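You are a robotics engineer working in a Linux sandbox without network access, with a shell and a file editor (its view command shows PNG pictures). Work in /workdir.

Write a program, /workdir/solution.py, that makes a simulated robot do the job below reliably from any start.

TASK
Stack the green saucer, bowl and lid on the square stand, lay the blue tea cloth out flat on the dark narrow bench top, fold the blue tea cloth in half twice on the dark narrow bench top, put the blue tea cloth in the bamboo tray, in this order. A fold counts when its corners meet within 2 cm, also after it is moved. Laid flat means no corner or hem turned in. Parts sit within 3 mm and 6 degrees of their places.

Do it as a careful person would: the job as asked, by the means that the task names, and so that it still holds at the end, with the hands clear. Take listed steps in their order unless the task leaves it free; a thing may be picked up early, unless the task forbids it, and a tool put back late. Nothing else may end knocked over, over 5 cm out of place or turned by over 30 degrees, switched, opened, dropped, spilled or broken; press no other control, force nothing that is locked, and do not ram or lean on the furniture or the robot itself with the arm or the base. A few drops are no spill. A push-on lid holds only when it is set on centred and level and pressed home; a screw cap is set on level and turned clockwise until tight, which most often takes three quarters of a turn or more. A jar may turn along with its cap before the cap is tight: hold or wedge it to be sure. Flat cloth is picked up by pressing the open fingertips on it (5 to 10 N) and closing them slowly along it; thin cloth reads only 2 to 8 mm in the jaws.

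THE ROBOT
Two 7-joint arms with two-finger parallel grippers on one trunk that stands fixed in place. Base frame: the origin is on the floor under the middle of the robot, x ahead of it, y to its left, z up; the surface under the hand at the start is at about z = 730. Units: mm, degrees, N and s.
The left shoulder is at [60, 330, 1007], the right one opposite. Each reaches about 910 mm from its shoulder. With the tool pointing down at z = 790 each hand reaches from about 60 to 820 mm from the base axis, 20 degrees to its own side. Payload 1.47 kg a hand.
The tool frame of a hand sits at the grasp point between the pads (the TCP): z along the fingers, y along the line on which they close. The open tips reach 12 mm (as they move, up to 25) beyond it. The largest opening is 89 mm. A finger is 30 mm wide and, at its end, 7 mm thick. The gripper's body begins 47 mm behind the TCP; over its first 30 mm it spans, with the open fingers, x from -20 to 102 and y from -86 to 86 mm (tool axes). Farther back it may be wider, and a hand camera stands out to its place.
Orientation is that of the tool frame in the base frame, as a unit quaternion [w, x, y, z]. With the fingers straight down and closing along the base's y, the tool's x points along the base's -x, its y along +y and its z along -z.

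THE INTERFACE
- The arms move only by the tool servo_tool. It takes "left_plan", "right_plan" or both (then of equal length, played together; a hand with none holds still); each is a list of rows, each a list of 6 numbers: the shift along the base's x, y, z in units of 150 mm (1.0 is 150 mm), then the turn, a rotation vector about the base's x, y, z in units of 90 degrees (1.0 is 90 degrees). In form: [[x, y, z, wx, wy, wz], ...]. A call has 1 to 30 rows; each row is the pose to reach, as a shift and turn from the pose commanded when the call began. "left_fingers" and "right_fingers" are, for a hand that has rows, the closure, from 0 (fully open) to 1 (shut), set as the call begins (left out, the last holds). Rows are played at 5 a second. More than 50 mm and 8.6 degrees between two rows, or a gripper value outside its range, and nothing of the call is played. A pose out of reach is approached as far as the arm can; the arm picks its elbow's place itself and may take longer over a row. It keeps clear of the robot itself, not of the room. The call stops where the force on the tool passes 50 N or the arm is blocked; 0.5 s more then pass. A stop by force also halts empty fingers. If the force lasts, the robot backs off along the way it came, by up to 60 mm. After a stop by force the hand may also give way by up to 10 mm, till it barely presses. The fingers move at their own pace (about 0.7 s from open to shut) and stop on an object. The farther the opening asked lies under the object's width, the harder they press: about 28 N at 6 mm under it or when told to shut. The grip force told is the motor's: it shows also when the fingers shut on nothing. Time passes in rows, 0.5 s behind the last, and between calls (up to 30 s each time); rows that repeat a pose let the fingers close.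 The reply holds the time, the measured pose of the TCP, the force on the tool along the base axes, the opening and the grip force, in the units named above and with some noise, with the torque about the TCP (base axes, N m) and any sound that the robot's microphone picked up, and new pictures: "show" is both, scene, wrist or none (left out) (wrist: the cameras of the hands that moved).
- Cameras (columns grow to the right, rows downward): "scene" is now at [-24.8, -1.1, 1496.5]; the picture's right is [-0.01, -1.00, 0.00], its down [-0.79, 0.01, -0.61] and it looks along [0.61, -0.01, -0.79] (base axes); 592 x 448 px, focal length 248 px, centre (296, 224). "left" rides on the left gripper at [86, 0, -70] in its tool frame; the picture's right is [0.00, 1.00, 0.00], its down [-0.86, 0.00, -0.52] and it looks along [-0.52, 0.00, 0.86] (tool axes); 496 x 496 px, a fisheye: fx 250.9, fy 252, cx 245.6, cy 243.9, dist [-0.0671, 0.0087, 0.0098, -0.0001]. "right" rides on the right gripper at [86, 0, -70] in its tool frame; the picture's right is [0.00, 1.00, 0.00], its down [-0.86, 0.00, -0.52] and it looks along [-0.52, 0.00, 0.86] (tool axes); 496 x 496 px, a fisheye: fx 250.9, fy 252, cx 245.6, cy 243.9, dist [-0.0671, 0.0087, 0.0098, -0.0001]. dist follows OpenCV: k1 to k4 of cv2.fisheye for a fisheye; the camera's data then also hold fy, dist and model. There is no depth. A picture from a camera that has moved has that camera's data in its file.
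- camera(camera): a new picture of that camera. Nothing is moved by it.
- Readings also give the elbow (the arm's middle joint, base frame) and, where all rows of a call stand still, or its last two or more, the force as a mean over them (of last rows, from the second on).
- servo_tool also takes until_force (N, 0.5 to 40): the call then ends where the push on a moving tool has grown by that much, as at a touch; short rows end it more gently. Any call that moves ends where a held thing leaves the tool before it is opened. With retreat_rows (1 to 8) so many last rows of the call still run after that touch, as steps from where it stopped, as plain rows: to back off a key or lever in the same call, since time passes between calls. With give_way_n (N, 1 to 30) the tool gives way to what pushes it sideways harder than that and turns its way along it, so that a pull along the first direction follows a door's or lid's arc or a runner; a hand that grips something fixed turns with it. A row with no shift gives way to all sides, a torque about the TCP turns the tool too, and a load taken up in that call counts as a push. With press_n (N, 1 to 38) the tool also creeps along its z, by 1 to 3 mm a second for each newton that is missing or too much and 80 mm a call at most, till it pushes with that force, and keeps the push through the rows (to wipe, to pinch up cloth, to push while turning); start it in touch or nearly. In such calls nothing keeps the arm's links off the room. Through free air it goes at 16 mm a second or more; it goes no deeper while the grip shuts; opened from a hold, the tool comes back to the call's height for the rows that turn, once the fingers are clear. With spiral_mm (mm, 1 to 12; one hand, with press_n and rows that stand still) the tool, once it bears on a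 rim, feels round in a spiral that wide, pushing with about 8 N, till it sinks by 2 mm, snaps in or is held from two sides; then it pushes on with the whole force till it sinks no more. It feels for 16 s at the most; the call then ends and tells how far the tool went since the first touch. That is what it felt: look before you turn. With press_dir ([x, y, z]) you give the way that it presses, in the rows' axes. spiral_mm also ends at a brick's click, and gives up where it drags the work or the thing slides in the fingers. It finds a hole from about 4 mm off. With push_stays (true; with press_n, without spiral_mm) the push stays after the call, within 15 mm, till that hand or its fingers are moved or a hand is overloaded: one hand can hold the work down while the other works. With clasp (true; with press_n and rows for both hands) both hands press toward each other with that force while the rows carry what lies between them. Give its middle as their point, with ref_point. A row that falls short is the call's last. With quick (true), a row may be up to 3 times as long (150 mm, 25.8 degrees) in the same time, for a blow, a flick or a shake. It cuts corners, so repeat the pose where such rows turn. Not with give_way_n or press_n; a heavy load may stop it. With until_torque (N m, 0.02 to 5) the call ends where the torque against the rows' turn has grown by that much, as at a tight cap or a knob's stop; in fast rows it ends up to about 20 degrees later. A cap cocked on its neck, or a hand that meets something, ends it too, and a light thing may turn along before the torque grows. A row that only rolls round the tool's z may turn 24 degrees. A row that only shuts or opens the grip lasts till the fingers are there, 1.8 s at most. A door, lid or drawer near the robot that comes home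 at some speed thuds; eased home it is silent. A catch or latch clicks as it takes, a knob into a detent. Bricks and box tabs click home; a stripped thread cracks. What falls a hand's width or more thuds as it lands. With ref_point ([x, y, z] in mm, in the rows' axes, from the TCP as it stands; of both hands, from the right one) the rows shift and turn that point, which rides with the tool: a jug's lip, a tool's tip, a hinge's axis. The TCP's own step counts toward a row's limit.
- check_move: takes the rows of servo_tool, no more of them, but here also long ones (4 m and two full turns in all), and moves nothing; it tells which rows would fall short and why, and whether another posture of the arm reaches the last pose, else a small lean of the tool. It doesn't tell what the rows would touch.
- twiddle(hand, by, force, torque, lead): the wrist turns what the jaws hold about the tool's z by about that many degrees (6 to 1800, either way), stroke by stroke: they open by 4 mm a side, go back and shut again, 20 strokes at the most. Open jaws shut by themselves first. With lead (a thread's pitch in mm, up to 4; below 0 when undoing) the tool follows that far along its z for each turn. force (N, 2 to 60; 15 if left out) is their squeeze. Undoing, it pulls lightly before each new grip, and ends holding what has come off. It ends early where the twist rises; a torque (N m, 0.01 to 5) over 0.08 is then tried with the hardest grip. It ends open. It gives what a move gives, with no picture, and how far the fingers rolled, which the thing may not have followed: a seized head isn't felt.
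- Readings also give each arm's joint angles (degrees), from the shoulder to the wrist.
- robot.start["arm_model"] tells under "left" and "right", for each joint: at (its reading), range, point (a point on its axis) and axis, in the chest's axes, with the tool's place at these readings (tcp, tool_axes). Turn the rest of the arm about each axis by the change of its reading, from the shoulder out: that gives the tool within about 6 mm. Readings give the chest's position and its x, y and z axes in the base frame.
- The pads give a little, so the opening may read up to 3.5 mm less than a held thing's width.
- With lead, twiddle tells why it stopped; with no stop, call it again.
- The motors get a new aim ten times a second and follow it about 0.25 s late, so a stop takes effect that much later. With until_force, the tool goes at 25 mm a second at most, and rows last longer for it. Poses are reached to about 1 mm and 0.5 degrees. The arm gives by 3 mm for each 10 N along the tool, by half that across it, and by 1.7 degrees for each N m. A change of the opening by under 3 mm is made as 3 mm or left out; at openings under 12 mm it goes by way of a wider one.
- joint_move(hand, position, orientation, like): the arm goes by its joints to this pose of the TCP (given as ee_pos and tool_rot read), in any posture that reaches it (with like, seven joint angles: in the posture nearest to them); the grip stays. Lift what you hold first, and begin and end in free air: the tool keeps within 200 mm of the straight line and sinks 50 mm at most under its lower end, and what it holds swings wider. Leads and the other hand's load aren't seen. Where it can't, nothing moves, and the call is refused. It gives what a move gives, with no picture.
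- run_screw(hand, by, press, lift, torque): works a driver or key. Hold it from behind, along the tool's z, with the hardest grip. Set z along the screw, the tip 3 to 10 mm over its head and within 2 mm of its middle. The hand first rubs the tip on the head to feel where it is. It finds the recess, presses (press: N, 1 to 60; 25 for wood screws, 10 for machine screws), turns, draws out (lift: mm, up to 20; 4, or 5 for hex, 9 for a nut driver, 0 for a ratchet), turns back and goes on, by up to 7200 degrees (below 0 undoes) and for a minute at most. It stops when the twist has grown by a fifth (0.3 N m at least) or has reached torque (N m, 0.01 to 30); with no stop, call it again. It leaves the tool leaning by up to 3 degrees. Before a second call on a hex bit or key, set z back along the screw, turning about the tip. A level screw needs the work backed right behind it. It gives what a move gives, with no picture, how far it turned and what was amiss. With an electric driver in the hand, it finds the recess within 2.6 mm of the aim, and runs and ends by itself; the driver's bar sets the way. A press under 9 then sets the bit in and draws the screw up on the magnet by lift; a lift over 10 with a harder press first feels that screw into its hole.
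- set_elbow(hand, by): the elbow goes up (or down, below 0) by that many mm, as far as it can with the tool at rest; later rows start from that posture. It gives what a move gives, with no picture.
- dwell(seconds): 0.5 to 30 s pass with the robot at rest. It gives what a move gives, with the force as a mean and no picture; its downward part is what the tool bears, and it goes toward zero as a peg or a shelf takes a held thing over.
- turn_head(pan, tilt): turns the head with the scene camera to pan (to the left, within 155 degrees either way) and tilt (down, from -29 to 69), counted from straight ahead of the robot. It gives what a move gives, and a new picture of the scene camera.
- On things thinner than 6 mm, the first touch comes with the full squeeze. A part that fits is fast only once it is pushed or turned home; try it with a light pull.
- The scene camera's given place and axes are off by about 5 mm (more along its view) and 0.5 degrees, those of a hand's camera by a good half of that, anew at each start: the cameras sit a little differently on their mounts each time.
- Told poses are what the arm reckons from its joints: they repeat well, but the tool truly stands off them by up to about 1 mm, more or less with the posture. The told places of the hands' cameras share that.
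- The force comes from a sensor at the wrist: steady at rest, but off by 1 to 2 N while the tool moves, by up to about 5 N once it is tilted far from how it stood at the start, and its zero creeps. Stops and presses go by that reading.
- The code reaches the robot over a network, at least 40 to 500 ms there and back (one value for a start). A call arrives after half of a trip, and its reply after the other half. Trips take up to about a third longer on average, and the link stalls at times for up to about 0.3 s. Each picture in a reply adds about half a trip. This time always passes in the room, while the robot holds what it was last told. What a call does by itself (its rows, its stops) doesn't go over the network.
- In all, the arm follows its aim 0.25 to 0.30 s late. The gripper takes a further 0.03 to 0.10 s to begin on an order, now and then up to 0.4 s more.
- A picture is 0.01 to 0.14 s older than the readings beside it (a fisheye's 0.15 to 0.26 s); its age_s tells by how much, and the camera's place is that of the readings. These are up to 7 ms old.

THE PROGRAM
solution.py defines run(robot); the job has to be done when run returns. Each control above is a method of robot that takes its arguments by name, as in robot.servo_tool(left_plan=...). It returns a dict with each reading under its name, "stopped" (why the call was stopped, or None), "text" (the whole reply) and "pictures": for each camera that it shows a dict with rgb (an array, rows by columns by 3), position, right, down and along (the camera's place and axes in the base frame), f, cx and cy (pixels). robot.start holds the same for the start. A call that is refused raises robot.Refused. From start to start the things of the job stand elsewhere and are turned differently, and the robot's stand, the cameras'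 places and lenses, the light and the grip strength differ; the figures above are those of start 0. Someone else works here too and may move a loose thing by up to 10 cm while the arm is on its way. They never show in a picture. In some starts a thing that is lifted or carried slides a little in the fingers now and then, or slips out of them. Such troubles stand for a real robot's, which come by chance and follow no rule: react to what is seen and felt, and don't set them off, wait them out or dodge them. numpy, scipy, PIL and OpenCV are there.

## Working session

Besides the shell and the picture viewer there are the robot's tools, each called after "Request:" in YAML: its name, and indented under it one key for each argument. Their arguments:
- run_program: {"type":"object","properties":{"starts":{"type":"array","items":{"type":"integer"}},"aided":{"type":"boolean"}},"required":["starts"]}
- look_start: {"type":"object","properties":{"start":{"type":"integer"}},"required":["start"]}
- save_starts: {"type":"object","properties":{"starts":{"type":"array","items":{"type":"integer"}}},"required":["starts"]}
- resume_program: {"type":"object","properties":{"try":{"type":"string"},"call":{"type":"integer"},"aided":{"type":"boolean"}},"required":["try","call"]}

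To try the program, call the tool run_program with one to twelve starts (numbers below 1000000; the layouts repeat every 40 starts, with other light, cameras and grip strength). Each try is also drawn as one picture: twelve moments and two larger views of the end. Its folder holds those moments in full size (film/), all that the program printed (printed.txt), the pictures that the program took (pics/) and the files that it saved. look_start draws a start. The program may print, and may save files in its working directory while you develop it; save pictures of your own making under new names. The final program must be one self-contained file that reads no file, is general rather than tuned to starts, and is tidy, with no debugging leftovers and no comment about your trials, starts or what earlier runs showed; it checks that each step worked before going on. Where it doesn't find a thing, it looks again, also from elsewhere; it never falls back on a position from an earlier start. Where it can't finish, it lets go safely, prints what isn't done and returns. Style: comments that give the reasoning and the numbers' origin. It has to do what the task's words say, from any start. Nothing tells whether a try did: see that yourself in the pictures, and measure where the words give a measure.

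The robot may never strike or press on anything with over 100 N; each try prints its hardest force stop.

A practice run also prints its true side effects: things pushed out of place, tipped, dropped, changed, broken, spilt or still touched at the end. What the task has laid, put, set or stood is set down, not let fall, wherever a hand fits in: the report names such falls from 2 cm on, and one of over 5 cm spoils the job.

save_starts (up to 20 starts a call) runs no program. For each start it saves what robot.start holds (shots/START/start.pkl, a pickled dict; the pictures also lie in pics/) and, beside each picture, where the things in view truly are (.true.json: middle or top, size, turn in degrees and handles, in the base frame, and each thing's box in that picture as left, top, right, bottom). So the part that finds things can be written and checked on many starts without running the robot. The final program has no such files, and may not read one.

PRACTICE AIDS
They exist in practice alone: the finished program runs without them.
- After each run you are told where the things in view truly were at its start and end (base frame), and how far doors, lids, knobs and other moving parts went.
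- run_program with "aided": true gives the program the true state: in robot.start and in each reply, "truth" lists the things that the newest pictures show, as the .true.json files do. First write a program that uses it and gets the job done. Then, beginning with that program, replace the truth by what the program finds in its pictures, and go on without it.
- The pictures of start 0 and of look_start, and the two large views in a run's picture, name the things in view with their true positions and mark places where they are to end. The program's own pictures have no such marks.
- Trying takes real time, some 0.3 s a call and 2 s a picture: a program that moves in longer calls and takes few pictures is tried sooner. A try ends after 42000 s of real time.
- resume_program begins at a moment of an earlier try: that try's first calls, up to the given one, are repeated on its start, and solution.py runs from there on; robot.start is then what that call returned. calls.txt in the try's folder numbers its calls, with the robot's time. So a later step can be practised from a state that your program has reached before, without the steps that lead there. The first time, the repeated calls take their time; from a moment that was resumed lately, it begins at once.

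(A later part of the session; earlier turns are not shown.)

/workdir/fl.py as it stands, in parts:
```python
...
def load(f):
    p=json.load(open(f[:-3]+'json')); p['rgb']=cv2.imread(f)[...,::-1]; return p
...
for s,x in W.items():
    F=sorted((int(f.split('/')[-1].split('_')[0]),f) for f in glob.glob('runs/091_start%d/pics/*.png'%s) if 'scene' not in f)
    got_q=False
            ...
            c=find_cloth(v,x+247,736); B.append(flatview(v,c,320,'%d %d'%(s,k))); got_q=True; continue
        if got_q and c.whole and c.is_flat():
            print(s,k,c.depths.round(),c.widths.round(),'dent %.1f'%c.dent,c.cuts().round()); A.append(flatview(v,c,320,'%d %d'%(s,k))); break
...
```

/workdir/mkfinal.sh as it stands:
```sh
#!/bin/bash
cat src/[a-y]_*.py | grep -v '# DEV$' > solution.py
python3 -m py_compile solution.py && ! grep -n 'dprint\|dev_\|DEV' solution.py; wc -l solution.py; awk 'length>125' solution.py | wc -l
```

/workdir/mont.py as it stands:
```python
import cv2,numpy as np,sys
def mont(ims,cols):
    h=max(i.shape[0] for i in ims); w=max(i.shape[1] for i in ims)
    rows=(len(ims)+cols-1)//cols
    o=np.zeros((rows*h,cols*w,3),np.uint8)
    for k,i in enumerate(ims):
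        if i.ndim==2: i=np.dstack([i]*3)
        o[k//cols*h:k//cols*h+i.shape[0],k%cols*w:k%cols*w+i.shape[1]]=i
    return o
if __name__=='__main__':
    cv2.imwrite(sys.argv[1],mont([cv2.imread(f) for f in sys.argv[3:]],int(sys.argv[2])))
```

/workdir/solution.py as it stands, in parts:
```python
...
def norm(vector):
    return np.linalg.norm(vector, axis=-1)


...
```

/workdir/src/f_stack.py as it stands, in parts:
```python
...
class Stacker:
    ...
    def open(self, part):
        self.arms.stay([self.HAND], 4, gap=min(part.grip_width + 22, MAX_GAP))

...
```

```bash
cd /workdir; cut -c1-200 runs/093_start6038/dev.txt; python - <<'E'
import pickle
L=pickle.load(open('runs/093_start6038/log.pkl','rb')); print(len(L),'logged pictures')
E
head -c 300 runs/093_start6038/calls.txt; echo; wc -l runs/093_start6038/calls.txt; sed -n 1,32p src/z_log.py | grep -n stopped
```

```text
   push room -57 yaw 165
   WALL #22 left -59 [798. 335. 754. 165.   9.   0.]
   HINDERED the wall is in the way
lane (np.float64(-32.05928734569068), np.float64(283.5280502390016)) {'left': array([-0. , -3.1, -0.3]), 'right': array([ 0.8,  0.2, -1.3])}
 #26 see     gap 84.8 0.0 | 730,-39,10 732,-46,7 732,-46,6 717,-37,26 top29 op0.26 SPREAD 26.6 | d 139 139 w 149 165 dent 14.2
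 #32 pinched gap 84.8 1.6 | 730,-38,7 732,-45,7 732,-45,6 730,-48,23 top30 op0.23 SPREAD 18.9 
 #40 see     gap 84.8 39.6 | 529,116,0 471,103,5 463,189,1 693,174,9 top33 op0.35 | d 272 225 w 126 110 dent 16.8
pairs 2.21(0.7 0.7 233/270) 1.94(0.8 0.7 273/270) 1.75(0.7 0.8 127/270) 1.66(0.7 0.8 273/270) 1.49(0.8 0.1 274/270)
  pull [481. 174. 206.] [ 679.  162. -166.] to 270
 #51 see     gap 0.0 0.0 | 528,116,1 470,103,6 427,193,4 693,189,14 top34 op0.43 | d 305 225 w 134 148 dent 22.1
pairs 2.52(0.8 0.9 277/270) 2.03(0.8 0.8 295/270) 1.91(0.9 0.8 135/270) 1.88(0.4 0.8 231/270) 1.76(0.8 0.8 295/270)
   awkward 40
  fetch [-16.  -5.] -91
 #60 see     gap 55.2 0.0 | 514,157,1 498,219,6 571,265,3 615,6,12 top27 op0.45 | d 143 157 w 212 299 dent 21.9
pairs 2.51(0.7 0.7 267/270) 1.78(0.7 0.5 298/270) 1.54(0.5 0.7 231/270) 1.36(0.5 0.7 298/270) 1.32(0.7 0.5 161/226)
   awkward 0
  take [530. 232. 289.   0.  -0.] [574.  28. -93.   0.   0.]
 #67 pinched gap 2.4 2.0 | 514,155,1 501,220,2 553,260,3 596,10,21 top27 op0.37 
 #69 taut    gap 2.4 2.0 | 560,5,68 541,244,81 562,247,222 583,1,270 top283 op0.11 
   x 3 lean 20
 #79 opened  gap 48.0 48.0 | 399,-1,-86 382,248,-65 571,250,2 573,-7,13 top13 op0.65 L 250 201 257 200 D 317 328 
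 #88 see     gap 47.6 48.0 | 430,-1,1 451,258,9 696,250,3 695,-8,13 top14 op0.90 L 260 245 258 265 D 366 361 | d 243 276 w 274 285 dent 9.6
 #101 see     gap 0.0 0.0 | 444,23,1 490,278,9 735,248,2 704,-11,7 top14 op0.89 L 259 247 261 262 D 368 360 | d 249 264 w 272 285 dent 9.5
  fetch [-44. -10.] 8
 #109 see     gap 55.2 0.0 | 419,-4,1 434,258,9 701,253,4 687,-8,8 top12 op0.96 L 263 267 261 268 D 382 367 | d 277 277 w 278 276 dent 6.5
 #120 see     gap 0.0 0.0 | 418,-4,1 431,262,8 701,256,4 689,-12,7 top9 op0.98 L 266 270 268 271 D 384 376 | d 279 278 w 279 281 dent 4.6
   heights [4. 7. 8. 9.]
 #131 pinched gap 2.4 2.0 | 433,-5,1 444,260,8 685,260,4 674,-10,7 top15 op0.88 L 265 241 270 241 D 366 355 
 #132 up      gap 2.4 2.0 | 532,-13,47 521,248,47 547,259,49 545,-7,51 top184 op0.08 PAIRS 15 28 
 #134 drawn   gap 2.4 2.0 | 451,-12,2 451,252,13 450,261,1 452,-11,1 top27 op0.48 PAIRS 2 15 
 #140 see     gap 27.2 27.2 | 451,-12,2 451,252,13 450,261,1 452,-11,1 top13 op0.49 PAIRS 2 15 | d 142 143 w 279 276 dent 6.8
   over 92.3 yaw 1.1
 #149 see     gap 27.2 69.6 | 658,48,2 395,55,11 387,55,-6 656,49,1 top12 op0.50 PAIRS 2 19 | d 265 263 w 142 139 dent 5.6
   over 16.2 yaw -1.3
 #159 up16    gap 27.2 86.0 | 658,48,2 403,55,19 391,56,16 656,49,1 top23 op0.49 PAIRS 2 12 lean 28 clear 8.0
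 #165 shut    gap 27.2 2.0 | 658,48,2 406,56,25 392,58,22 656,49,1 top27 op0.49 PAIRS 2 14 
 #166 pinched gap 27.2 2.0 | 658,48,2 409,56,36 393,58,32 656,49,1 top37 op0.49 PAIRS 2 17 
 #167 over    gap 27.2 2.0 | 659,49,3 650,52,25 630,53,34 656,49,1 top42 op0.24 SPREAD 42.6 moved end 636.9 lean [-0.5  7.2]
 #172 see     gap 27.2 40.0 | 657,48,1 659,50,5 659,50,17 656,48,1 top17 op0.24 SPREAD 16.4 | d 144 144 w 146 138 dent 4.7
   over -124.5 yaw -0.3
 #184 see     gap 27.2 70.0 | 517,183,1 515,184,5 515,184,17 518,181,1 top17 op0.26 SPREAD 16.6 | d 118 127 w 142 141 dent 3.7
   out of tray 269
   over 18.0 yaw 1.9
 #196 up17    gap 27.2 86.0 | 518,182,1 516,184,5 516,184,17 518,181,1 top27 op0.25 SPREAD 16.4 lean 28 clear 8.0
 #202 shut    gap 27.2 2.4 | 520,182,1 519,184,5 519,183,16 520,181,1 top31 op0.24 SPREAD 15.2 
 #203 pinched gap 27.2 2.4 | 519,182,1 517,184,5 518,183,16 520,181,1 top42 op0.23 SPREAD 15.3 
 #204 hang    gap 27.2 2.4 | 478,177,45 483,173,48 504,177,51 461,173,48 top187 op0.08 SPREAD 43.3 
 #205 edge    gap 27.2 2.4 | 351,238,51 354,234,53 372,235,52 337,236,56 top193 op0.07 SPREAD 35.2 
   WALL #205 right 12 [ 654. -185.  746. -180.    0.   35.]
 #208 in      gap 27.2 2.4 | 718,-77,15 718,-80,13 717,-78,6 707,-73,19 top41 op0.24 SPREAD 17.1 
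 #213 see     gap 27.2 23.6 | 718,-77,15 718,-80,13 717,-78,6 708,-74,19 top20 op0.27 SPREAD 16.3 | d 138 140 w 141 148 dent 8.8
   out of tray -6
   push room 11 yaw 255
   WALL #222 left 11 [727. 440. 754. 255.   0.   0.]
   WALL #224 left 11 [727. 440. 724. 255.   0.   0.]
   WALL #225 left 12 [726. 299. 724. 255.   0.   0.]
   WALL #226 left 10 [728. 308. 854. 255.   0.   0.]
   WALL #227 left 10 [718. 255. 940.  90.   0.   0.]
   pushed [-7.  2.] 75
   check [-0.  -0.5 54. ] 0.72
 #234 END     gap 84.8 39.6 | 718,-77,15 718,-80,13 717,-78,6 708,-74,19 top20 op0.27 SPREAD 16.3 stack 1.0/0 0.0/0 1.0/0
36 logged pictures
1 2.0 s servo_tool
2 4.6 s joint_move
3 7.4 s joint_move
4 7.7 s camera
5 10.4 s servo_tool
6 10.7 s camera
7 12.7 s servo_tool
8 12.9 s camera
9 18.1 s servo_tool
10 20.2 s servo_tool
11 20.4 s camera
12 21.0 s camera
13 23.9 s servo_tool
14 28.0 s joint_move
15 30.6 s servo_tool
16 30.9 s camera
1
1806 runs/093_start6038/calls.txt
23:            if name != 'check_move' and (rep.get('stopped') or bad) and 'as was asked' not in str(rep.get('stopped')): dprint('   [%d] %s' % (s.n, str(rep.get('stopped') or bad[0])[:170]))
```

```bash
cd /workdir && ./mkfinal.sh && cmp solution.py cand_092.py && diff final_091.py solution.py | grep -c '^[<>]'; sed -n '/def push_stand/,/def make_room/p' solution.py
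```

```text
1901 solution.py
0
64
    def push_stand(self, goal):
        """Slide the stand with its stack to a place. Returns whether it got there."""
        bench, arms, hand, gap = self.bench, self.arms, self.HAND, 85
        for _ in range(3):
            way = goal - bench.stand.place[:2]
            if norm(way) < 15:
                break
            yaw, heading = self.push_heading(bearing(way) % 360)
            # Half a finger's width off the side. Near the wall, as far along it as still has both fingers on it.
            middle = bench.stand.place[:2] - (STAND_WIDTH / 2 + 15) * unit(yaw)
            touching = max((middle + along * unit(yaw + 90) for along in (0, 12, -12)),
                           key=lambda xy: min(bench.room(hand, pose(xy, BENCH_Z, yaw), gap), 12))
            ends = touching - 8 * unit(yaw), touching, touching + (way @ unit(heading)) * unit(heading)
            lean = max((lean_to_reach(hand, xy) for xy in ends), key=norm)
            start, *stops = (pose(xy, BENCH_Z + 5 - short_by(gap), yaw, lean) for xy in ends)
            if bench.room(hand, start, gap) < 5:    # the hand seldom fits between the stand and the wall
                break
            if not (bench.travel(hand, raised(start, 30), gap=gap) or arms.go(hand, start, step=5, until_force=5)):
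                arms.go(hand, *stops, step=5, until_force=15)
                self.follow_stand(Square(bench.stand.place + [*(arms.at[hand][:2] - touching), 0], yaw))
            back = arms.at[hand] - [*(10 * unit(yaw)), 0, 0, 0, 0]
            arms.go(hand, back, within_reach(hand, raised(back, 130)), step=20)
            self.locate_stand()
        return norm(goal - bench.stand.place[:2]) < 25

    def make_room(self, by):
```

```bash
cd /workdir && cmp solution.py cand_092.py && ! grep -n -E 'dprint|dev_|DEV|truth|open\(.*["'"'"']' solution.py && echo clean
```

```text
clean
```

Request:
run_program:
  starts: [8001,8005,8011,8018,8020,8024,8027,8030,8032,8035,8038,8039]

```text
start 8001: the program ran to its end; ended at 1462 s after 713 calls; force stops 0; side effects: none; picture: runs/094_start8001/film.png
truly, at the start (base frame, mm): square brewing stand middle [482.0, 231.0, 737.0], turned -56.0 degrees; green saucer middle [543.0, 388.0, 739.0], turned 115.0 degrees; brewing bowl middle [338.0, 314.0, 753.0], turned 161.0 degrees; brewing bowl lid middle [320.0, 195.0, 743.0], turned -113.0 degrees; blue tea cloth middle [406.0, 15.0, 746.0], its own corners [[394.0, -30.0, 731.0], [380.0, 67.0, 732.0], [483.0, 100.0, 731.0], [424.0, -120.0, 731.0]], 35% lying open; dark narrow bench top top [424.0, -265.0, 730.0], turned -90.0 degrees; cloth tray top [400.0, -255.0, 735.0], turned -90.0 degrees; bamboo tray middle [400.0, -255.0, 739.0], turned -90.0 degrees
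truly, at the end (base frame, mm): square brewing stand middle [482.0, 231.0, 737.0], turned -56.0 degrees; green saucer middle [482.0, 231.0, 748.0], turned 161.0 degrees; brewing bowl middle [482.0, 231.0, 767.0], turned 161.0 degrees; brewing bowl lid middle [482.0, 231.0, 797.0], turned -113.0 degrees; blue tea cloth middle [402.0, -254.0, 738.0], its own corners [[470.0, -190.0, 740.0], [465.0, -191.0, 739.0], [461.0, -185.0, 742.0], [464.0, -187.0, 741.0]], 27% lying open; dark narrow bench top top [424.0, -265.0, 730.0], turned -90.0 degrees; cloth tray top [400.0, -255.0, 735.0], turned -90.0 degrees; upper lantern storey middle [310.0, -455.0, 750.0], turned -90.0 degrees; lotus bud middle [327.0, 713.0, 796.0], turned -90.0 degrees; large lantern roof middle [435.0, -500.0, 753.0], turned -90.0 degrees; finished pagoda lantern middle [578.0, -530.0, 869.0], turned -90.0 degrees; bamboo tray middle [400.0, -255.0, 739.0], turned -90.0 degrees; lantern floor middle [310.0, -555.0, 745.0], turned -90.0 degrees; small pink petal middle [258.0, 731.0, 769.0], turned 0.0 degrees; small pink petal middle [188.0, 697.0, 769.0], turned 0.0 degrees; brass incense cup middle [403.0, 770.0, 739.0], turned -90.0 degrees
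Folding the cloth: stopped in row 1 (right hand): the held thing left the tool; the commanded pose is now the measured one; looking again.
Folding the cloth: the fingers caught nothing; looking again.
Folding the cloth: the fingers caught nothing; looking again.
Folding the cloth: the fingers caught nothing; looking again.
Folding the cloth: the fingers caught nothing; looking again.
Folding the cloth: the fingers caught nothing; looking again.
Folding the cloth: the fingers caught nothing; looking again.
The folds are not neat; laying the cloth flat again.
The job is done.

start 8005: the program ran to its end; ended at 2825 s after 1022 calls; force stops 0; side effects: none; picture: runs/094_start8005/film.png
truly, at the start (base frame, mm): square brewing stand middle [564.0, 241.0, 737.0], turned 133.0 degrees; green saucer middle [523.0, 413.0, 739.0], turned -14.0 degrees; brewing bowl middle [396.0, 399.0, 753.0], turned -38.0 degrees; brewing bowl lid middle [372.0, 276.0, 743.0], turned -160.0 degrees; blue tea cloth middle [547.0, -3.0, 748.0], its own corners [[526.0, -46.0, 733.0], [513.0, 74.0, 731.0], [614.0, 91.0, 731.0], [568.0, -135.0, 731.0]], 35% lying open; dark narrow bench top top [524.0, -265.0, 730.0], turned -90.0 degrees; cloth tray top [500.0, -255.0, 735.0], turned -90.0 degrees; bamboo tray middle [500.0, -255.0, 739.0], turned -90.0 degrees
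truly, at the end (base frame, mm): square brewing stand middle [564.0, 241.0, 737.0], turned 133.0 degrees; green saucer middle [565.0, 241.0, 748.0], turned -64.0 degrees; brewing bowl middle [565.0, 241.0, 767.0], turned -38.0 degrees; brewing bowl lid middle [565.0, 240.0, 797.0], turned -160.0 degrees; blue tea cloth middle [503.0, -258.0, 739.0], its own corners [[567.0, -193.0, 736.0], [558.0, -191.0, 758.0], [564.0, -191.0, 750.0], [567.0, -195.0, 743.0]], 27% lying open; dark narrow bench top top [524.0, -265.0, 730.0], turned -90.0 degrees; cloth tray top [500.0, -255.0, 735.0], turned -90.0 degrees; upper lantern storey middle [410.0, -455.0, 750.0], turned -90.0 degrees; lotus bud middle [427.0, 713.0, 796.0], turned -90.0 degrees; lantern floor middle [410.0, -555.0, 745.0], turned -90.0 degrees; bamboo tray middle [500.0, -255.0, 739.0], turned -90.0 degrees; large lantern roof middle [535.0, -500.0, 753.0], turned -90.0 degrees; small pink petal middle [288.0, 697.0, 769.0], turned 0.0 degrees; small pink petal middle [358.0, 731.0, 769.0], turned 0.0 degrees; finished pagoda lantern middle [678.0, -530.0, 869.0], turned -90.0 degrees; small pink petal middle [288.0, 765.0, 769.0], turned 0.0 degrees
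The folds are not neat; laying the cloth flat again.
Spreading the cloth: the fingers caught nothing; looking again.
Spreading the cloth: stopped in row 3 (right hand): the held thing left the tool; the commanded pose is now the measured one; looking again.
Spreading the cloth: stopped in row 17 (right hand): the held thing left the tool; the commanded pose is now the measured one; looking again.
Spreading the cloth: stopped in row 3 (right hand): the held thing left the tool; the commanded pose is now the measured one; looking again.
Spreading the cloth: the fingers are empty; looking again.
Spreading the cloth: the arms would meet; looking again.
The job is done.

start 8011: the program ran to its end; ended at 658 s after 304 calls; force stops 0; side effects: none; picture: runs/094_start8011/film.png
truly, at the start (base frame, mm): square brewing stand middle [723.0, 255.0, 737.0], turned 80.0 degrees; green saucer middle [719.0, 441.0, 739.0], turned 27.0 degrees; brewing bowl middle [514.0, 250.0, 753.0], turned 79.0 degrees; brewing bowl lid middle [472.0, 349.0, 743.0], turned 113.0 degrees; blue tea cloth middle [715.0, -17.0, 747.0], its own corners [[718.0, -65.0, 731.0], [691.0, 45.0, 731.0], [784.0, 66.0, 731.0], [745.0, -142.0, 731.0]], 30% lying open; dark narrow bench top top [624.0, -265.0, 730.0], turned -90.0 degrees; cloth tray top [600.0, -255.0, 735.0], turned -90.0 degrees; bamboo tray middle [600.0, -255.0, 739.0], turned -90.0 degrees; upper lantern storey middle [510.0, -455.0, 750.0], turned -90.0 degrees
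truly, at the end (base frame, mm): square brewing stand middle [723.0, 255.0, 737.0], turned 80.0 degrees; green saucer middle [723.0, 255.0, 748.0], turned 25.0 degrees; brewing bowl middle [722.0, 255.0, 767.0], turned 79.0 degrees; brewing bowl lid middle [722.0, 255.0, 797.0], turned 117.0 degrees; blue tea cloth middle [603.0, -258.0, 738.0], its own corners [[673.0, -194.0, 736.0], [663.0, -194.0, 736.0], [666.0, -188.0, 742.0], [670.0, -195.0, 737.0]], 27% lying open; dark narrow bench top top [624.0, -265.0, 730.0], turned -90.0 degrees; cloth tray top [600.0, -255.0, 735.0], turned -90.0 degrees; upper lantern storey middle [510.0, -455.0, 750.0], turned -90.0 degrees; small pink petal middle [388.0, 697.0, 769.0], turned 0.0 degrees; lantern floor middle [510.0, -555.0, 745.0], turned -90.0 degrees; small pink petal middle [458.0, 731.0, 769.0], turned 0.0 degrees; small pink petal middle [388.0, 765.0, 769.0], turned 0.0 degrees; bamboo tray middle [600.0, -255.0, 739.0], turned -90.0 degrees; large lantern roof middle [635.0, -500.0, 753.0], turned -90.0 degrees; petal rack middle [453.0, 765.0, 740.0], turned -90.0 degrees; small pink petal middle [458.0, 799.0, 769.0], turned 0.0 degrees
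The job is done.

start 8018: the program ran to its end; ended at 566 s after 279 calls; force stops 0; side effects: none; picture: runs/094_start8018/film.png
truly, at the start (base frame, mm): square brewing stand middle [717.0, 273.0, 737.0], turned 72.0 degrees; green saucer middle [683.0, 423.0, 739.0], turned -141.0 degrees; brewing bowl middle [520.0, 423.0, 753.0], turned 111.0 degrees; brewing bowl lid middle [483.0, 314.0, 743.0], turned 177.0 degrees; blue tea cloth middle [661.0, 57.0, 746.0], its own corners [[624.0, 13.0, 731.0], [641.0, 124.0, 731.0], [756.0, 126.0, 731.0], [667.0, -67.0, 731.0]], 32% lying open; dark narrow bench top top [624.0, -215.0, 730.0], turned -90.0 degrees; cloth tray top [600.0, -205.0, 735.0], turned -90.0 degrees; bamboo tray middle [600.0, -205.0, 739.0], turned -90.0 degrees; upper lantern storey middle [510.0, -405.0, 750.0], turned -90.0 degrees; large lantern roof middle [635.0, -450.0, 753.0], turned -90.0 degrees
truly, at the end (base frame, mm): square brewing stand middle [717.0, 273.0, 737.0], turned 72.0 degrees; green saucer middle [717.0, 273.0, 748.0], turned -142.0 degrees; brewing bowl middle [718.0, 274.0, 767.0], turned 111.0 degrees; brewing bowl lid middle [717.0, 274.0, 797.0], turned 175.0 degrees; blue tea cloth middle [603.0, -206.0, 738.0], its own corners [[665.0, -136.0, 738.0], [665.0, -142.0, 737.0], [667.0, -142.0, 736.0], [667.0, -140.0, 736.0]], 26% lying open; dark narrow bench top top [624.0, -215.0, 730.0], turned -90.0 degrees; cloth tray top [600.0, -205.0, 735.0], turned -90.0 degrees; upper lantern storey middle [510.0, -405.0, 750.0], turned -90.0 degrees; lantern floor middle [510.0, -505.0, 745.0], turned -90.0 degrees; lotus bud middle [527.0, 763.0, 796.0], turned -90.0 degrees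; small pink petal middle [388.0, 747.0, 769.0], turned 0.0 degrees; large lantern roof middle [635.0, -450.0, 753.0], turned -90.0 degrees; frog finial middle [500.0, -620.0, 746.0], turned -90.0 degrees; small pink petal middle [458.0, 781.0, 769.0], turned 0.0 degrees; bamboo tray middle [600.0, -205.0, 739.0], turned -90.0 degrees; small pink petal middle [388.0, 815.0, 769.0], turned 0.0 degrees
The job is done.

start 8020: the program ran to its end; ended at 543 s after 269 calls; force stops 0; side effects: none; picture: runs/094_start8020/film.png
truly, at the start (base frame, mm): square brewing stand middle [619.0, 232.0, 737.0], turned 30.0 degrees; green saucer middle [666.0, 395.0, 739.0], turned -108.0 degrees; brewing bowl middle [515.0, 417.0, 753.0], turned 65.0 degrees; brewing bowl lid middle [465.0, 155.0, 743.0], turned 62.0 degrees; blue tea cloth middle [548.0, 33.0, 747.0], its own corners [[547.0, -13.0, 731.0], [526.0, 88.0, 731.0], [595.0, 132.0, 731.0], [593.0, -97.0, 731.0]], 34% lying open; dark narrow bench top top [574.0, -265.0, 730.0], turned -90.0 degrees; cloth tray top [550.0, -255.0, 735.0], turned -90.0 degrees; bamboo tray middle [550.0, -255.0, 739.0], turned -90.0 degrees; lotus bud middle [477.0, 713.0, 796.0], turned -90.0 degrees
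truly, at the end (base frame, mm): square brewing stand middle [619.0, 232.0, 737.0], turned 30.0 degrees; green saucer middle [618.0, 231.0, 748.0], turned -108.0 degrees; brewing bowl middle [618.0, 231.0, 767.0], turned 64.0 degrees; brewing bowl lid middle [618.0, 231.0, 797.0], turned 61.0 degrees; blue tea cloth middle [546.0, -261.0, 738.0], its own corners [[608.0, -189.0, 741.0], [609.0, -198.0, 737.0], [616.0, -198.0, 736.0], [611.0, -197.0, 736.0]], 27% lying open; dark narrow bench top top [574.0, -265.0, 730.0], turned -90.0 degrees; cloth tray top [550.0, -255.0, 735.0], turned -90.0 degrees; upper lantern storey middle [460.0, -455.0, 750.0], turned -90.0 degrees; lotus bud middle [477.0, 713.0, 796.0], turned -90.0 degrees; small pink petal middle [338.0, 697.0, 769.0], turned 0.0 degrees; lantern floor middle [460.0, -555.0, 745.0], turned -90.0 degrees; small pink petal middle [408.0, 731.0, 769.0], turned 0.0 degrees; bamboo tray middle [550.0, -255.0, 739.0], turned -90.0 degrees; large lantern roof middle [585.0, -500.0, 753.0], turned -90.0 degrees; small pink petal middle [338.0, 765.0, 769.0], turned 0.0 degrees; petal rack middle [403.0, 765.0, 740.0], turned -90.0 degrees
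The job is done.

start 8024: the program ran to its end; ended at 1171 s after 448 calls; force stops 0; side effects: none; picture: runs/094_start8024/film.png
truly, at the start (base frame, mm): square brewing stand middle [552.0, 317.0, 737.0], turned -94.0 degrees; green saucer middle [524.0, 444.0, 739.0], turned -89.0 degrees; brewing bowl middle [399.0, 212.0, 753.0], turned 102.0 degrees; brewing bowl lid middle [377.0, 525.0, 743.0], turned -104.0 degrees; blue tea cloth middle [584.0, 110.0, 746.0], its own corners [[559.0, 56.0, 734.0], [560.0, 182.0, 731.0], [652.0, 202.0, 733.0], [604.0, -17.0, 731.0]], 32% lying open; dark narrow bench top top [524.0, -165.0, 730.0], turned -90.0 degrees; cloth tray top [500.0, -155.0, 735.0], turned -90.0 degrees; bamboo tray middle [500.0, -155.0, 739.0], turned -90.0 degrees; upper lantern storey middle [410.0, -355.0, 750.0], turned -90.0 degrees
truly, at the end (base frame, mm): square brewing stand middle [552.0, 317.0, 737.0], turned -94.0 degrees; green saucer middle [552.0, 317.0, 748.0], turned -89.0 degrees; brewing bowl middle [553.0, 317.0, 767.0], turned 102.0 degrees; brewing bowl lid middle [552.0, 318.0, 797.0], turned -104.0 degrees; blue tea cloth middle [502.0, -156.0, 738.0], its own corners [[567.0, -91.0, 737.0], [562.0, -86.0, 739.0], [566.0, -91.0, 740.0], [569.0, -92.0, 737.0]], 27% lying open; dark narrow bench top top [524.0, -165.0, 730.0], turned -90.0 degrees; cloth tray top [500.0, -155.0, 735.0], turned -90.0 degrees; upper lantern storey middle [410.0, -355.0, 750.0], turned -90.0 degrees; lantern floor middle [410.0, -455.0, 745.0], turned -90.0 degrees; large lantern roof middle [535.0, -400.0, 753.0], turned -90.0 degrees; frog finial middle [400.0, -570.0, 746.0], turned -90.0 degrees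; finished pagoda lantern middle [678.0, -430.0, 869.0], turned -90.0 degrees; lantern plinth middle [540.0, -580.0, 748.0], turned -90.0 degrees; lotus bud middle [427.0, 813.0, 796.0], turned -90.0 degrees; bamboo tray middle [500.0, -155.0, 739.0], turned -90.0 degrees; small pink petal middle [288.0, 797.0, 769.0], turned 0.0 degrees
Spreading the cloth: out of reach; looking again.
Spreading the cloth: the arms would meet; looking again.
Spreading the cloth: the arms would meet; looking again.
Spreading the cloth: out of reach; looking again.
The job is done.

start 8027: the program ran to its end; ended at 4932 s after 2120 calls; force stops 1, the hardest at 55 N; side effects: none; picture: runs/094_start8027/film.png
truly, at the start (base frame, mm): square brewing stand middle [726.0, 199.0, 737.0], turned -67.0 degrees; green saucer middle [769.0, 401.0, 739.0], turned 50.0 degrees; brewing bowl middle [622.0, 358.0, 753.0], turned -130.0 degrees; brewing bowl lid middle [569.0, 234.0, 743.0], turned -73.0 degrees; blue tea cloth middle [777.0, 59.0, 745.0], its own corners [[768.0, 7.0, 731.0], [742.0, 120.0, 731.0], [881.0, 114.0, 731.0], [793.0, -67.0, 731.0]], 30% lying open; dark narrow bench top top [724.0, -265.0, 730.0], turned -90.0 degrees; cloth tray top [700.0, -255.0, 735.0], turned -90.0 degrees; bamboo tray middle [700.0, -255.0, 739.0], turned -90.0 degrees; upper lantern storey middle [610.0, -455.0, 750.0], turned -90.0 degrees
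truly, at the end (base frame, mm): square brewing stand middle [728.0, 200.0, 737.0], turned -66.0 degrees; green saucer middle [727.0, 201.0, 748.0], turned 44.0 degrees; brewing bowl middle [727.0, 200.0, 767.0], turned -122.0 degrees; brewing bowl lid middle [728.0, 199.0, 797.0], turned -69.0 degrees; blue tea cloth middle [700.0, -257.0, 739.0], its own corners [[761.0, -186.0, 747.0], [767.0, -195.0, 747.0], [767.0, -197.0, 736.0], [759.0, -194.0, 736.0]], 27% lying open; dark narrow bench top top [724.0, -265.0, 730.0], turned -90.0 degrees; cloth tray top [700.0, -255.0, 735.0], turned -90.0 degrees; small pink petal middle [488.0, 697.0, 769.0], turned 0.0 degrees; upper lantern storey middle [610.0, -455.0, 750.0], turned -90.0 degrees; small pink petal middle [488.0, 765.0, 769.0], turned 0.0 degrees; small pink petal middle [558.0, 731.0, 769.0], turned 0.0 degrees; lantern floor middle [610.0, -555.0, 745.0], turned -90.0 degrees; petal rack middle [553.0, 765.0, 740.0], turned -90.0 degrees; small pink petal middle [488.0, 833.0, 769.0], turned 0.0 degrees; bamboo tray middle [700.0, -255.0, 739.0], turned -90.0 degrees; frog finial middle [600.0, -670.0, 746.0], turned -90.0 degrees
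Spreading the cloth: the arms would meet; looking again.
Spreading the cloth: the fingers caught nothing; looking again.
Spreading the cloth: the fingers caught nothing; looking again.
Spreading the cloth: the fingers caught nothing; looking again.
The folds are not neat; laying the cloth flat again.
The folds are not neat; laying the cloth flat again.
Spreading the cloth: stopped in row 18 (left hand): the force on the tool passed its limit at 55 N (the readings are from after the stop); the commanded pose is now the measured one; looking again.
The folds are not neat; laying the cloth flat again.
The folds are not neat; laying the cloth flat again.
Spreading the cloth: the fingers caught nothing; looking again.
Spreading the cloth: the fingers caught nothing; looking again.
Spreading the cloth: the fingers caught nothing; looking again.
Spreading the cloth: the fingers caught nothing; looking again.
Spreading the cloth: the fingers caught nothing; looking again.
Spreading the cloth: the fingers caught nothing; looking again.
Spreading the cloth: the fingers caught nothing; looking again.
Spreading the cloth: the fingers caught nothing; looking again.
Spreading the cloth: the fingers caught nothing; looking again.
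Spreading the cloth: the arms would meet; looking again.
The folds are not neat; laying the cloth flat again.
Spreading the cloth: the fingers caught nothing; looking again.
The job is done.

start 8030: the program ran to its end; ended at 1022 s after 407 calls; force stops 0; side effects: none; picture: runs/094_start8030/film.png
truly, at the start (base frame, mm): square brewing stand middle [675.0, 307.0, 737.0], turned -91.0 degrees; green saucer middle [582.0, 443.0, 739.0], turned -45.0 degrees; brewing bowl middle [434.0, 436.0, 753.0], turned -58.0 degrees; brewing bowl lid middle [551.0, 239.0, 743.0], turned -24.0 degrees; blue tea cloth middle [694.0, 114.0, 746.0], its own corners [[684.0, 53.0, 731.0], [655.0, 166.0, 731.0], [728.0, 217.0, 731.0], [751.0, -11.0, 731.0]], 34% lying open; dark narrow bench top top [624.0, -215.0, 730.0], turned -90.0 degrees; cloth tray top [600.0, -205.0, 735.0], turned -90.0 degrees; bamboo tray middle [600.0, -205.0, 739.0], turned -90.0 degrees; upper lantern storey middle [510.0, -405.0, 750.0], turned -90.0 degrees
truly, at the end (base frame, mm): square brewing stand middle [675.0, 307.0, 737.0], turned -91.0 degrees; green saucer middle [675.0, 307.0, 748.0], turned -45.0 degrees; brewing bowl middle [675.0, 308.0, 767.0], turned -59.0 degrees; brewing bowl lid middle [676.0, 308.0, 797.0], turned -24.0 degrees; blue tea cloth middle [610.0, -211.0, 738.0], its own corners [[685.0, -154.0, 736.0], [678.0, -153.0, 736.0], [671.0, -147.0, 739.0], [679.0, -152.0, 739.0]], 27% lying open; dark narrow bench top top [624.0, -215.0, 730.0], turned -90.0 degrees; cloth tray top [600.0, -205.0, 735.0], turned -90.0 degrees; upper lantern storey middle [510.0, -405.0, 750.0], turned -90.0 degrees; lantern floor middle [510.0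, -505.0, 745.0], turned -90.0 degrees; lotus bud middle [527.0, 762.0, 796.0], turned -90.0 degrees; small pink petal middle [388.0, 747.0, 769.0], turned 0.0 degrees; large lantern roof middle [635.0, -450.0, 753.0], turned -90.0 degrees; frog finial middle [500.0, -620.0, 746.0], turned -90.0 degrees; small pink petal middle [458.0, 781.0, 769.0], turned 0.0 degrees; bamboo tray middle [600.0, -205.0, 739.0], turned -90.0 degrees; small pink petal middle [388.0, 815.0, 769.0], turned 0.0 degrees
The job is done.

start 8032: the program ran to its end; ended at 577 s after 272 calls; force stops 0; side effects: none; picture: runs/094_start8032/film.png
truly, at the start (base frame, mm): square brewing stand middle [548.0, 199.0, 737.0], turned 180.0 degrees; green saucer middle [671.0, 455.0, 739.0], turned -135.0 degrees; brewing bowl middle [524.0, 510.0, 753.0], turned 169.0 degrees; brewing bowl lid middle [522.0, 413.0, 743.0], turned 60.0 degrees; blue tea cloth middle [741.0, 96.0, 746.0], its own corners [[746.0, 44.0, 731.0], [696.0, 150.0, 731.0], [823.0, 196.0, 731.0], [768.0, -34.0, 731.0]], 36% lying open; dark narrow bench top top [674.0, -165.0, 730.0], turned -90.0 degrees; cloth tray top [650.0, -155.0, 735.0], turned -90.0 degrees; bamboo tray middle [650.0, -155.0, 739.0], turned -90.0 degrees; upper lantern storey middle [560.0, -355.0, 750.0], turned -90.0 degrees
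truly, at the end (base frame, mm): square brewing stand middle [549.0, 199.0, 737.0], turned -179.0 degrees; green saucer middle [549.0, 198.0, 748.0], turned -134.0 degrees; brewing bowl middle [549.0, 199.0, 767.0], turned 170.0 degrees; brewing bowl lid middle [549.0, 198.0, 797.0], turned 61.0 degrees; blue tea cloth middle [650.0, -160.0, 738.0], its own corners [[714.0, -91.0, 737.0], [716.0, -97.0, 737.0], [716.0, -96.0, 736.0], [708.0, -87.0, 738.0]], 27% lying open; dark narrow bench top top [674.0, -165.0, 730.0], turned -90.0 degrees; cloth tray top [650.0, -155.0, 735.0], turned -90.0 degrees; upper lantern storey middle [560.0, -355.0, 750.0], turned -90.0 degrees; lantern floor middle [560.0, -455.0, 745.0], turned -90.0 degrees; frog finial middle [550.0, -570.0, 746.0], turned -90.0 degrees; small pink petal middle [438.0, 797.0, 769.0], turned 0.0 degrees; large lantern roof middle [685.0, -400.0, 753.0], turned -90.0 degrees; small pink petal middle [508.0, 831.0, 769.0], turned 0.0 degrees; bamboo tray middle [650.0, -155.0, 739.0], turned -90.0 degrees; red candle middle [560.0, -690.0, 742.0], turned -90.0 degrees; small pink petal middle [438.0, 865.0, 769.0], turned 0.0 degrees
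The job is done.

start 8035: the program ran to its end; ended at 616 s after 291 calls; force stops 0; side effects: none; picture: runs/094_start8035/film.png
truly, at the start (base frame, mm): square brewing stand middle [365.0, 161.0, 737.0], turned 158.0 degrees; green saucer middle [505.0, 396.0, 739.0], turned -130.0 degrees; brewing bowl middle [338.0, 474.0, 753.0], turned 42.0 degrees; brewing bowl lid middle [362.0, 310.0, 743.0], turned 84.0 degrees; blue tea cloth middle [571.0, 39.0, 747.0], its own corners [[573.0, -5.0, 731.0], [548.0, 92.0, 731.0], [624.0, 138.0, 731.0], [610.0, -94.0, 731.0]], 35% lying open; dark narrow bench top top [474.0, -215.0, 730.0], turned -90.0 degrees; cloth tray top [450.0, -205.0, 735.0], turned -90.0 degrees; bamboo tray middle [450.0, -205.0, 739.0], turned -90.0 degrees; lotus bud middle [377.0, 763.0, 796.0], turned -90.0 degrees; upper lantern storey middle [360.0, -405.0, 750.0], turned -90.0 degrees
truly, at the end (base frame, mm): square brewing stand middle [362.0, 161.0, 737.0], turned 158.0 degrees; green saucer middle [363.0, 161.0, 748.0], turned -130.0 degrees; brewing bowl middle [363.0, 161.0, 767.0], turned 42.0 degrees; brewing bowl lid middle [362.0, 161.0, 797.0], turned 84.0 degrees; blue tea cloth middle [453.0, -209.0, 738.0], its own corners [[517.0, -140.0, 738.0], [517.0, -143.0, 737.0], [518.0, -143.0, 736.0], [512.0, -137.0, 738.0]], 27% lying open; dark narrow bench top top [474.0, -215.0, 730.0], turned -90.0 degrees; cloth tray top [450.0, -205.0, 735.0], turned -90.0 degrees; upper lantern storey middle [360.0, -405.0, 750.0], turned -90.0 degrees; large lantern roof middle [485.0, -450.0, 753.0], turned -90.0 degrees; lantern floor middle [360.0, -505.0, 745.0], turned -90.0 degrees;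 finished pagoda lantern middle [628.0, -480.0, 869.0], turned -90.0 degrees; lotus bud middle [377.0, 763.0, 796.0], turned -90.0 degrees; bamboo tray middle [450.0, -205.0, 739.0], turned -90.0 degrees; frog finial middle [350.0, -620.0, 746.0], turned -90.0 degrees; lantern plinth middle [490.0, -630.0, 748.0], turned -90.0 degrees; small pink petal middle [238.0, 747.0, 769.0], turned 0.0 degrees
The job is done.

start 8038: the program ran to its end; ended at 736 s after 313 calls; force stops 0; side effects: none; picture: runs/094_start8038/film.png
truly, at the start (base frame, mm): square brewing stand middle [726.0, 221.0, 737.0], turned 75.0 degrees; green saucer middle [783.0, 386.0, 739.0], turned -177.0 degrees; brewing bowl middle [588.0, 378.0, 753.0], turned -145.0 degrees; brewing bowl lid middle [502.0, 260.0, 743.0], turned -172.0 degrees; blue tea cloth middle [677.0, 3.0, 748.0], its own corners [[682.0, -51.0, 731.0], [629.0, 62.0, 731.0], [706.0, 109.0, 743.0], [745.0, -90.0, 731.0]], 29% lying open; dark narrow bench top top [624.0, -265.0, 730.0], turned -90.0 degrees; cloth tray top [600.0, -255.0, 735.0], turned -90.0 degrees; bamboo tray middle [600.0, -255.0, 739.0], turned -90.0 degrees; upper lantern storey middle [510.0, -455.0, 750.0], turned -90.0 degrees
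truly, at the end (base frame, mm): square brewing stand middle [726.0, 221.0, 737.0], turned 75.0 degrees; green saucer middle [727.0, 221.0, 748.0], turned -177.0 degrees; brewing bowl middle [727.0, 221.0, 767.0], turned -144.0 degrees; brewing bowl lid middle [727.0, 221.0, 797.0], turned -172.0 degrees; blue tea cloth middle [603.0, -257.0, 738.0], its own corners [[672.0, -195.0, 737.0], [666.0, -195.0, 736.0], [667.0, -191.0, 738.0], [671.0, -193.0, 738.0]], 26% lying open; dark narrow bench top top [624.0, -265.0, 730.0], turned -90.0 degrees; cloth tray top [600.0, -255.0, 735.0], turned -90.0 degrees; upper lantern storey middle [510.0, -455.0, 750.0], turned -90.0 degrees; small pink petal middle [388.0, 697.0, 769.0], turned 0.0 degrees; lantern floor middle [510.0, -555.0, 745.0], turned -90.0 degrees; small pink petal middle [458.0, 731.0, 769.0], turned 0.0 degrees; small pink petal middle [388.0, 765.0, 769.0], turned 0.0 degrees; bamboo tray middle [600.0, -255.0, 739.0], turned -90.0 degrees; large lantern roof middle [635.0, -500.0, 753.0], turned -90.0 degrees; petal rack middle [453.0, 765.0, 740.0], turned -90.0 degrees; small pink petal middle [458.0, 799.0, 769.0], turned 0.0 degrees
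The job is done.

start 8039: the program ran to its end; ended at 541 s after 272 calls; force stops 0; side effects: none; picture: runs/094_start8039/film.png
truly, at the start (base frame, mm): square brewing stand middle [695.0, 348.0, 737.0], turned -97.0 degrees; green saucer middle [672.0, 502.0, 739.0], turned 41.0 degrees; brewing bowl middle [527.0, 421.0, 753.0], turned 80.0 degrees; brewing bowl lid middle [565.0, 306.0, 743.0], turned 63.0 degrees; blue tea cloth middle [630.0, 101.0, 746.0], its own corners [[649.0, 56.0, 731.0], [596.0, 138.0, 731.0], [636.0, 212.0, 732.0], [714.0, 0.0, 731.0]], 32% lying open; dark narrow bench top top [624.0, -165.0, 730.0], turned -90.0 degrees; cloth tray top [600.0, -155.0, 735.0], turned -90.0 degrees; bamboo tray middle [600.0, -155.0, 739.0], turned -90.0 degrees
truly, at the end (base frame, mm): square brewing stand middle [695.0, 348.0, 737.0], turned -97.0 degrees; green saucer middle [695.0, 347.0, 748.0], turned 41.0 degrees; brewing bowl middle [696.0, 348.0, 767.0], turned 84.0 degrees; brewing bowl lid middle [696.0, 348.0, 797.0], turned 63.0 degrees; blue tea cloth middle [601.0, -158.0, 738.0], its own corners [[662.0, -89.0, 739.0], [663.0, -93.0, 738.0], [670.0, -94.0, 737.0], [665.0, -94.0, 736.0]], 27% lying open; dark narrow bench top top [624.0, -165.0, 730.0], turned -90.0 degrees; cloth tray top [600.0, -155.0, 735.0], turned -90.0 degrees; upper lantern storey middle [510.0, -355.0, 750.0], turned -90.0 degrees; lantern floor middle [510.0, -455.0, 745.0], turned -90.0 degrees; frog finial middle [500.0, -570.0, 746.0], turned -90.0 degrees; large lantern roof middle [635.0, -400.0, 753.0], turned -90.0 degrees; small pink petal middle [388.0, 797.0, 769.0], turned 0.0 degrees; lotus bud middle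 [527.0, 812.0, 796.0], turned -90.0 degrees; bamboo tray middle [600.0, -155.0, 739.0], turned -90.0 degrees; lantern plinth middle [639.0, -580.0, 748.0], turned -90.0 degrees; small pink petal middle [458.0, 831.0, 769.0], turned 0.0 degrees
The job is done.
```

```bash
cd /workdir && cmp solution.py runs/094_start8001/solution.py && cat > m94.py <<'E'
import numpy as np
from itertools import combinations
D={8001:([482,231],[[482,231],[482,231],[482,231]],[[470,-190,740],[465,-191,739],[461,-185,742],[464,-187,741]],[400,-255]),
8005:([564,241],[[565,241],[565,241],[565,240]],[[567,-193,736],[558,-191,758],[564,-191,750],[567,-195,743]],[500,-255]),
8011:([723,255],[[723,255],[722,255],[722,255]],[[673,-194,736],[663,-194,736],[666,-188,742],[670,-195,737]],[600,-255]),
8018:([717,273],[[717,273],[718,274],[717,274]],[[665,-136,738],[665,-142,737],[667,-142,736],[667,-140,736]],[600,-205]),
8020:([619,232],[[618,231],[618,231],[618,231]],[[608,-189,741],[609,-198,737],[616,-198,736],[611,-197,736]],[550,-255]),
8024:([552,317],[[552,317],[553,317],[552,318]],[[567,-91,737],[562,-86,739],[566,-91,740],[569,-92,737]],[500,-155]),
8027:([728,200],[[727,201],[727,200],[728,199]],[[761,-186,747],[767,-195,747],[767,-197,736],[759,-194,736]],[700,-255]),
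8030:([675,307],[[675,307],[675,308],[676,308]],[[685,-154,736],[678,-153,736],[671,-147,739],[679,-152,739]],[600,-205]),
8032:([549,199],[[549,198],[549,199],[549,198]],[[714,-91,737],[716,-97,737],[716,-96,736],[708,-87,738]],[650,-155]),
8035:([362,161],[[363,161],[363,161],[362,161]],[[517,-140,738],[517,-143,737],[518,-143,736],[512,-137,738]],[450,-205]),
8038:([726,221],[[727,221],[727,221],[727,221]],[[672,-195,737],[666,-195,736],[667,-191,738],[671,-193,738]],[600,-255]),
8039:([695,348],[[695,347],[696,348],[696,348]],[[662,-89,739],[663,-93,738],[670,-94,737],[665,-94,736]],[600,-155])}
for s,(st,ps,cs,tr) in D.items():
    cs=np.array(cs,float); sp=lambda c:max(np.linalg.norm(a-b) for a,b in combinations(c,2))
    print(s,'stack',np.round(np.linalg.norm(np.array(ps)-st,axis=1),1),'corners 3D %.1f plan %.1f'%(sp(cs),sp(cs[:,:2])),'in tray by %.0f'%(90-np.abs(cs[:,:2]-tr).max()))
E
python m94.py
sed -e 's/^W=.*/W={8001:400,8005:500,8011:600,8018:600,8020:550,8024:500,8027:700,8030:600,8032:650,8035:450,8038:600,8039:600}/' -e 's/091_start/094_start/' -e 's/91.png/94.png/g' -e 's/c.is_flat()/c.measures(FLAT,FLAT,13,12)/' fl.py > fl2.py && python fl2.py
```

```text
8001 stack [0. 0. 0.] corners 3D 10.5 plan 10.3 in tray by 20
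8005 stack [1.  1.  1.4] corners 3D 23.9 plan 9.8 in tray by 23
8011 stack [0. 1. 1.] corners 3D 11.0 plan 10.0 in tray by 17
8018 stack [0.  1.4 1. ] corners 3D 6.6 plan 6.3 in tray by 21
8020 stack [1.4 1.4 1.4] corners 3D 13.0 plan 12.0 in tray by 24
8024 stack [0. 1. 1.] corners 3D 9.4 plan 9.2 in tray by 21
8027 stack [1.4 1.  1. ] corners 3D 16.7 plan 12.5 in tray by 21
8030 stack [0.  1.  1.4] corners 3D 15.9 plan 15.7 in tray by 5
8032 stack [1. 0. 1.] corners 3D 12.8 plan 12.8 in tray by 22
8035 stack [1. 1. 0.] corners 3D 8.7 plan 8.5 in tray by 22
8038 stack [1. 1. 1.] corners 3D 6.5 plan 6.4 in tray by 18
8039 stack [1. 1. 1.] corners 3D 9.6 plan 9.4 in tray by 20
8001 657 [282. 282.] [280. 285.] dent 5.6 [4. 2. 6. 4.]
8005 978 [276. 285.] [278. 286.] dent 7.2 [7. 2. 4. 5.]
8011 233 [272. 275.] [278. 276.] dent 5.6 [4. 1. 6. 3.]
8018 188 [282. 286.] [280. 281.] dent 6.1 [6. 4. 2. 4.]
8020 185 [280. 279.] [278. 274.] dent 5.5 [6. 2. 2. 4.]
8024 385 [280. 280.] [275. 283.] dent 4.1 [2. 4. 4. 3.]
8027 2081 [280. 274.] [279. 275.] dent 6.7 [7. 0. 7. 7.]
8030 332 [279. 274.] [274. 278.] dent 7.7 [4. 6. 8. 3.]
8032 183 [282. 280.] [278. 281.] dent 4.4 [4. 3. 4. 4.]
8035 204 [278. 277.] [278. 277.] dent 3.6 [1. 3. 3. 4.]
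8038 243 [275. 278.] [279. 280.] dent 6.1 [3. 2. 2. 4.]
8039 205 [281. 283.] [281. 281.] dent 4.8 [5. 2. 3. 3.]
```

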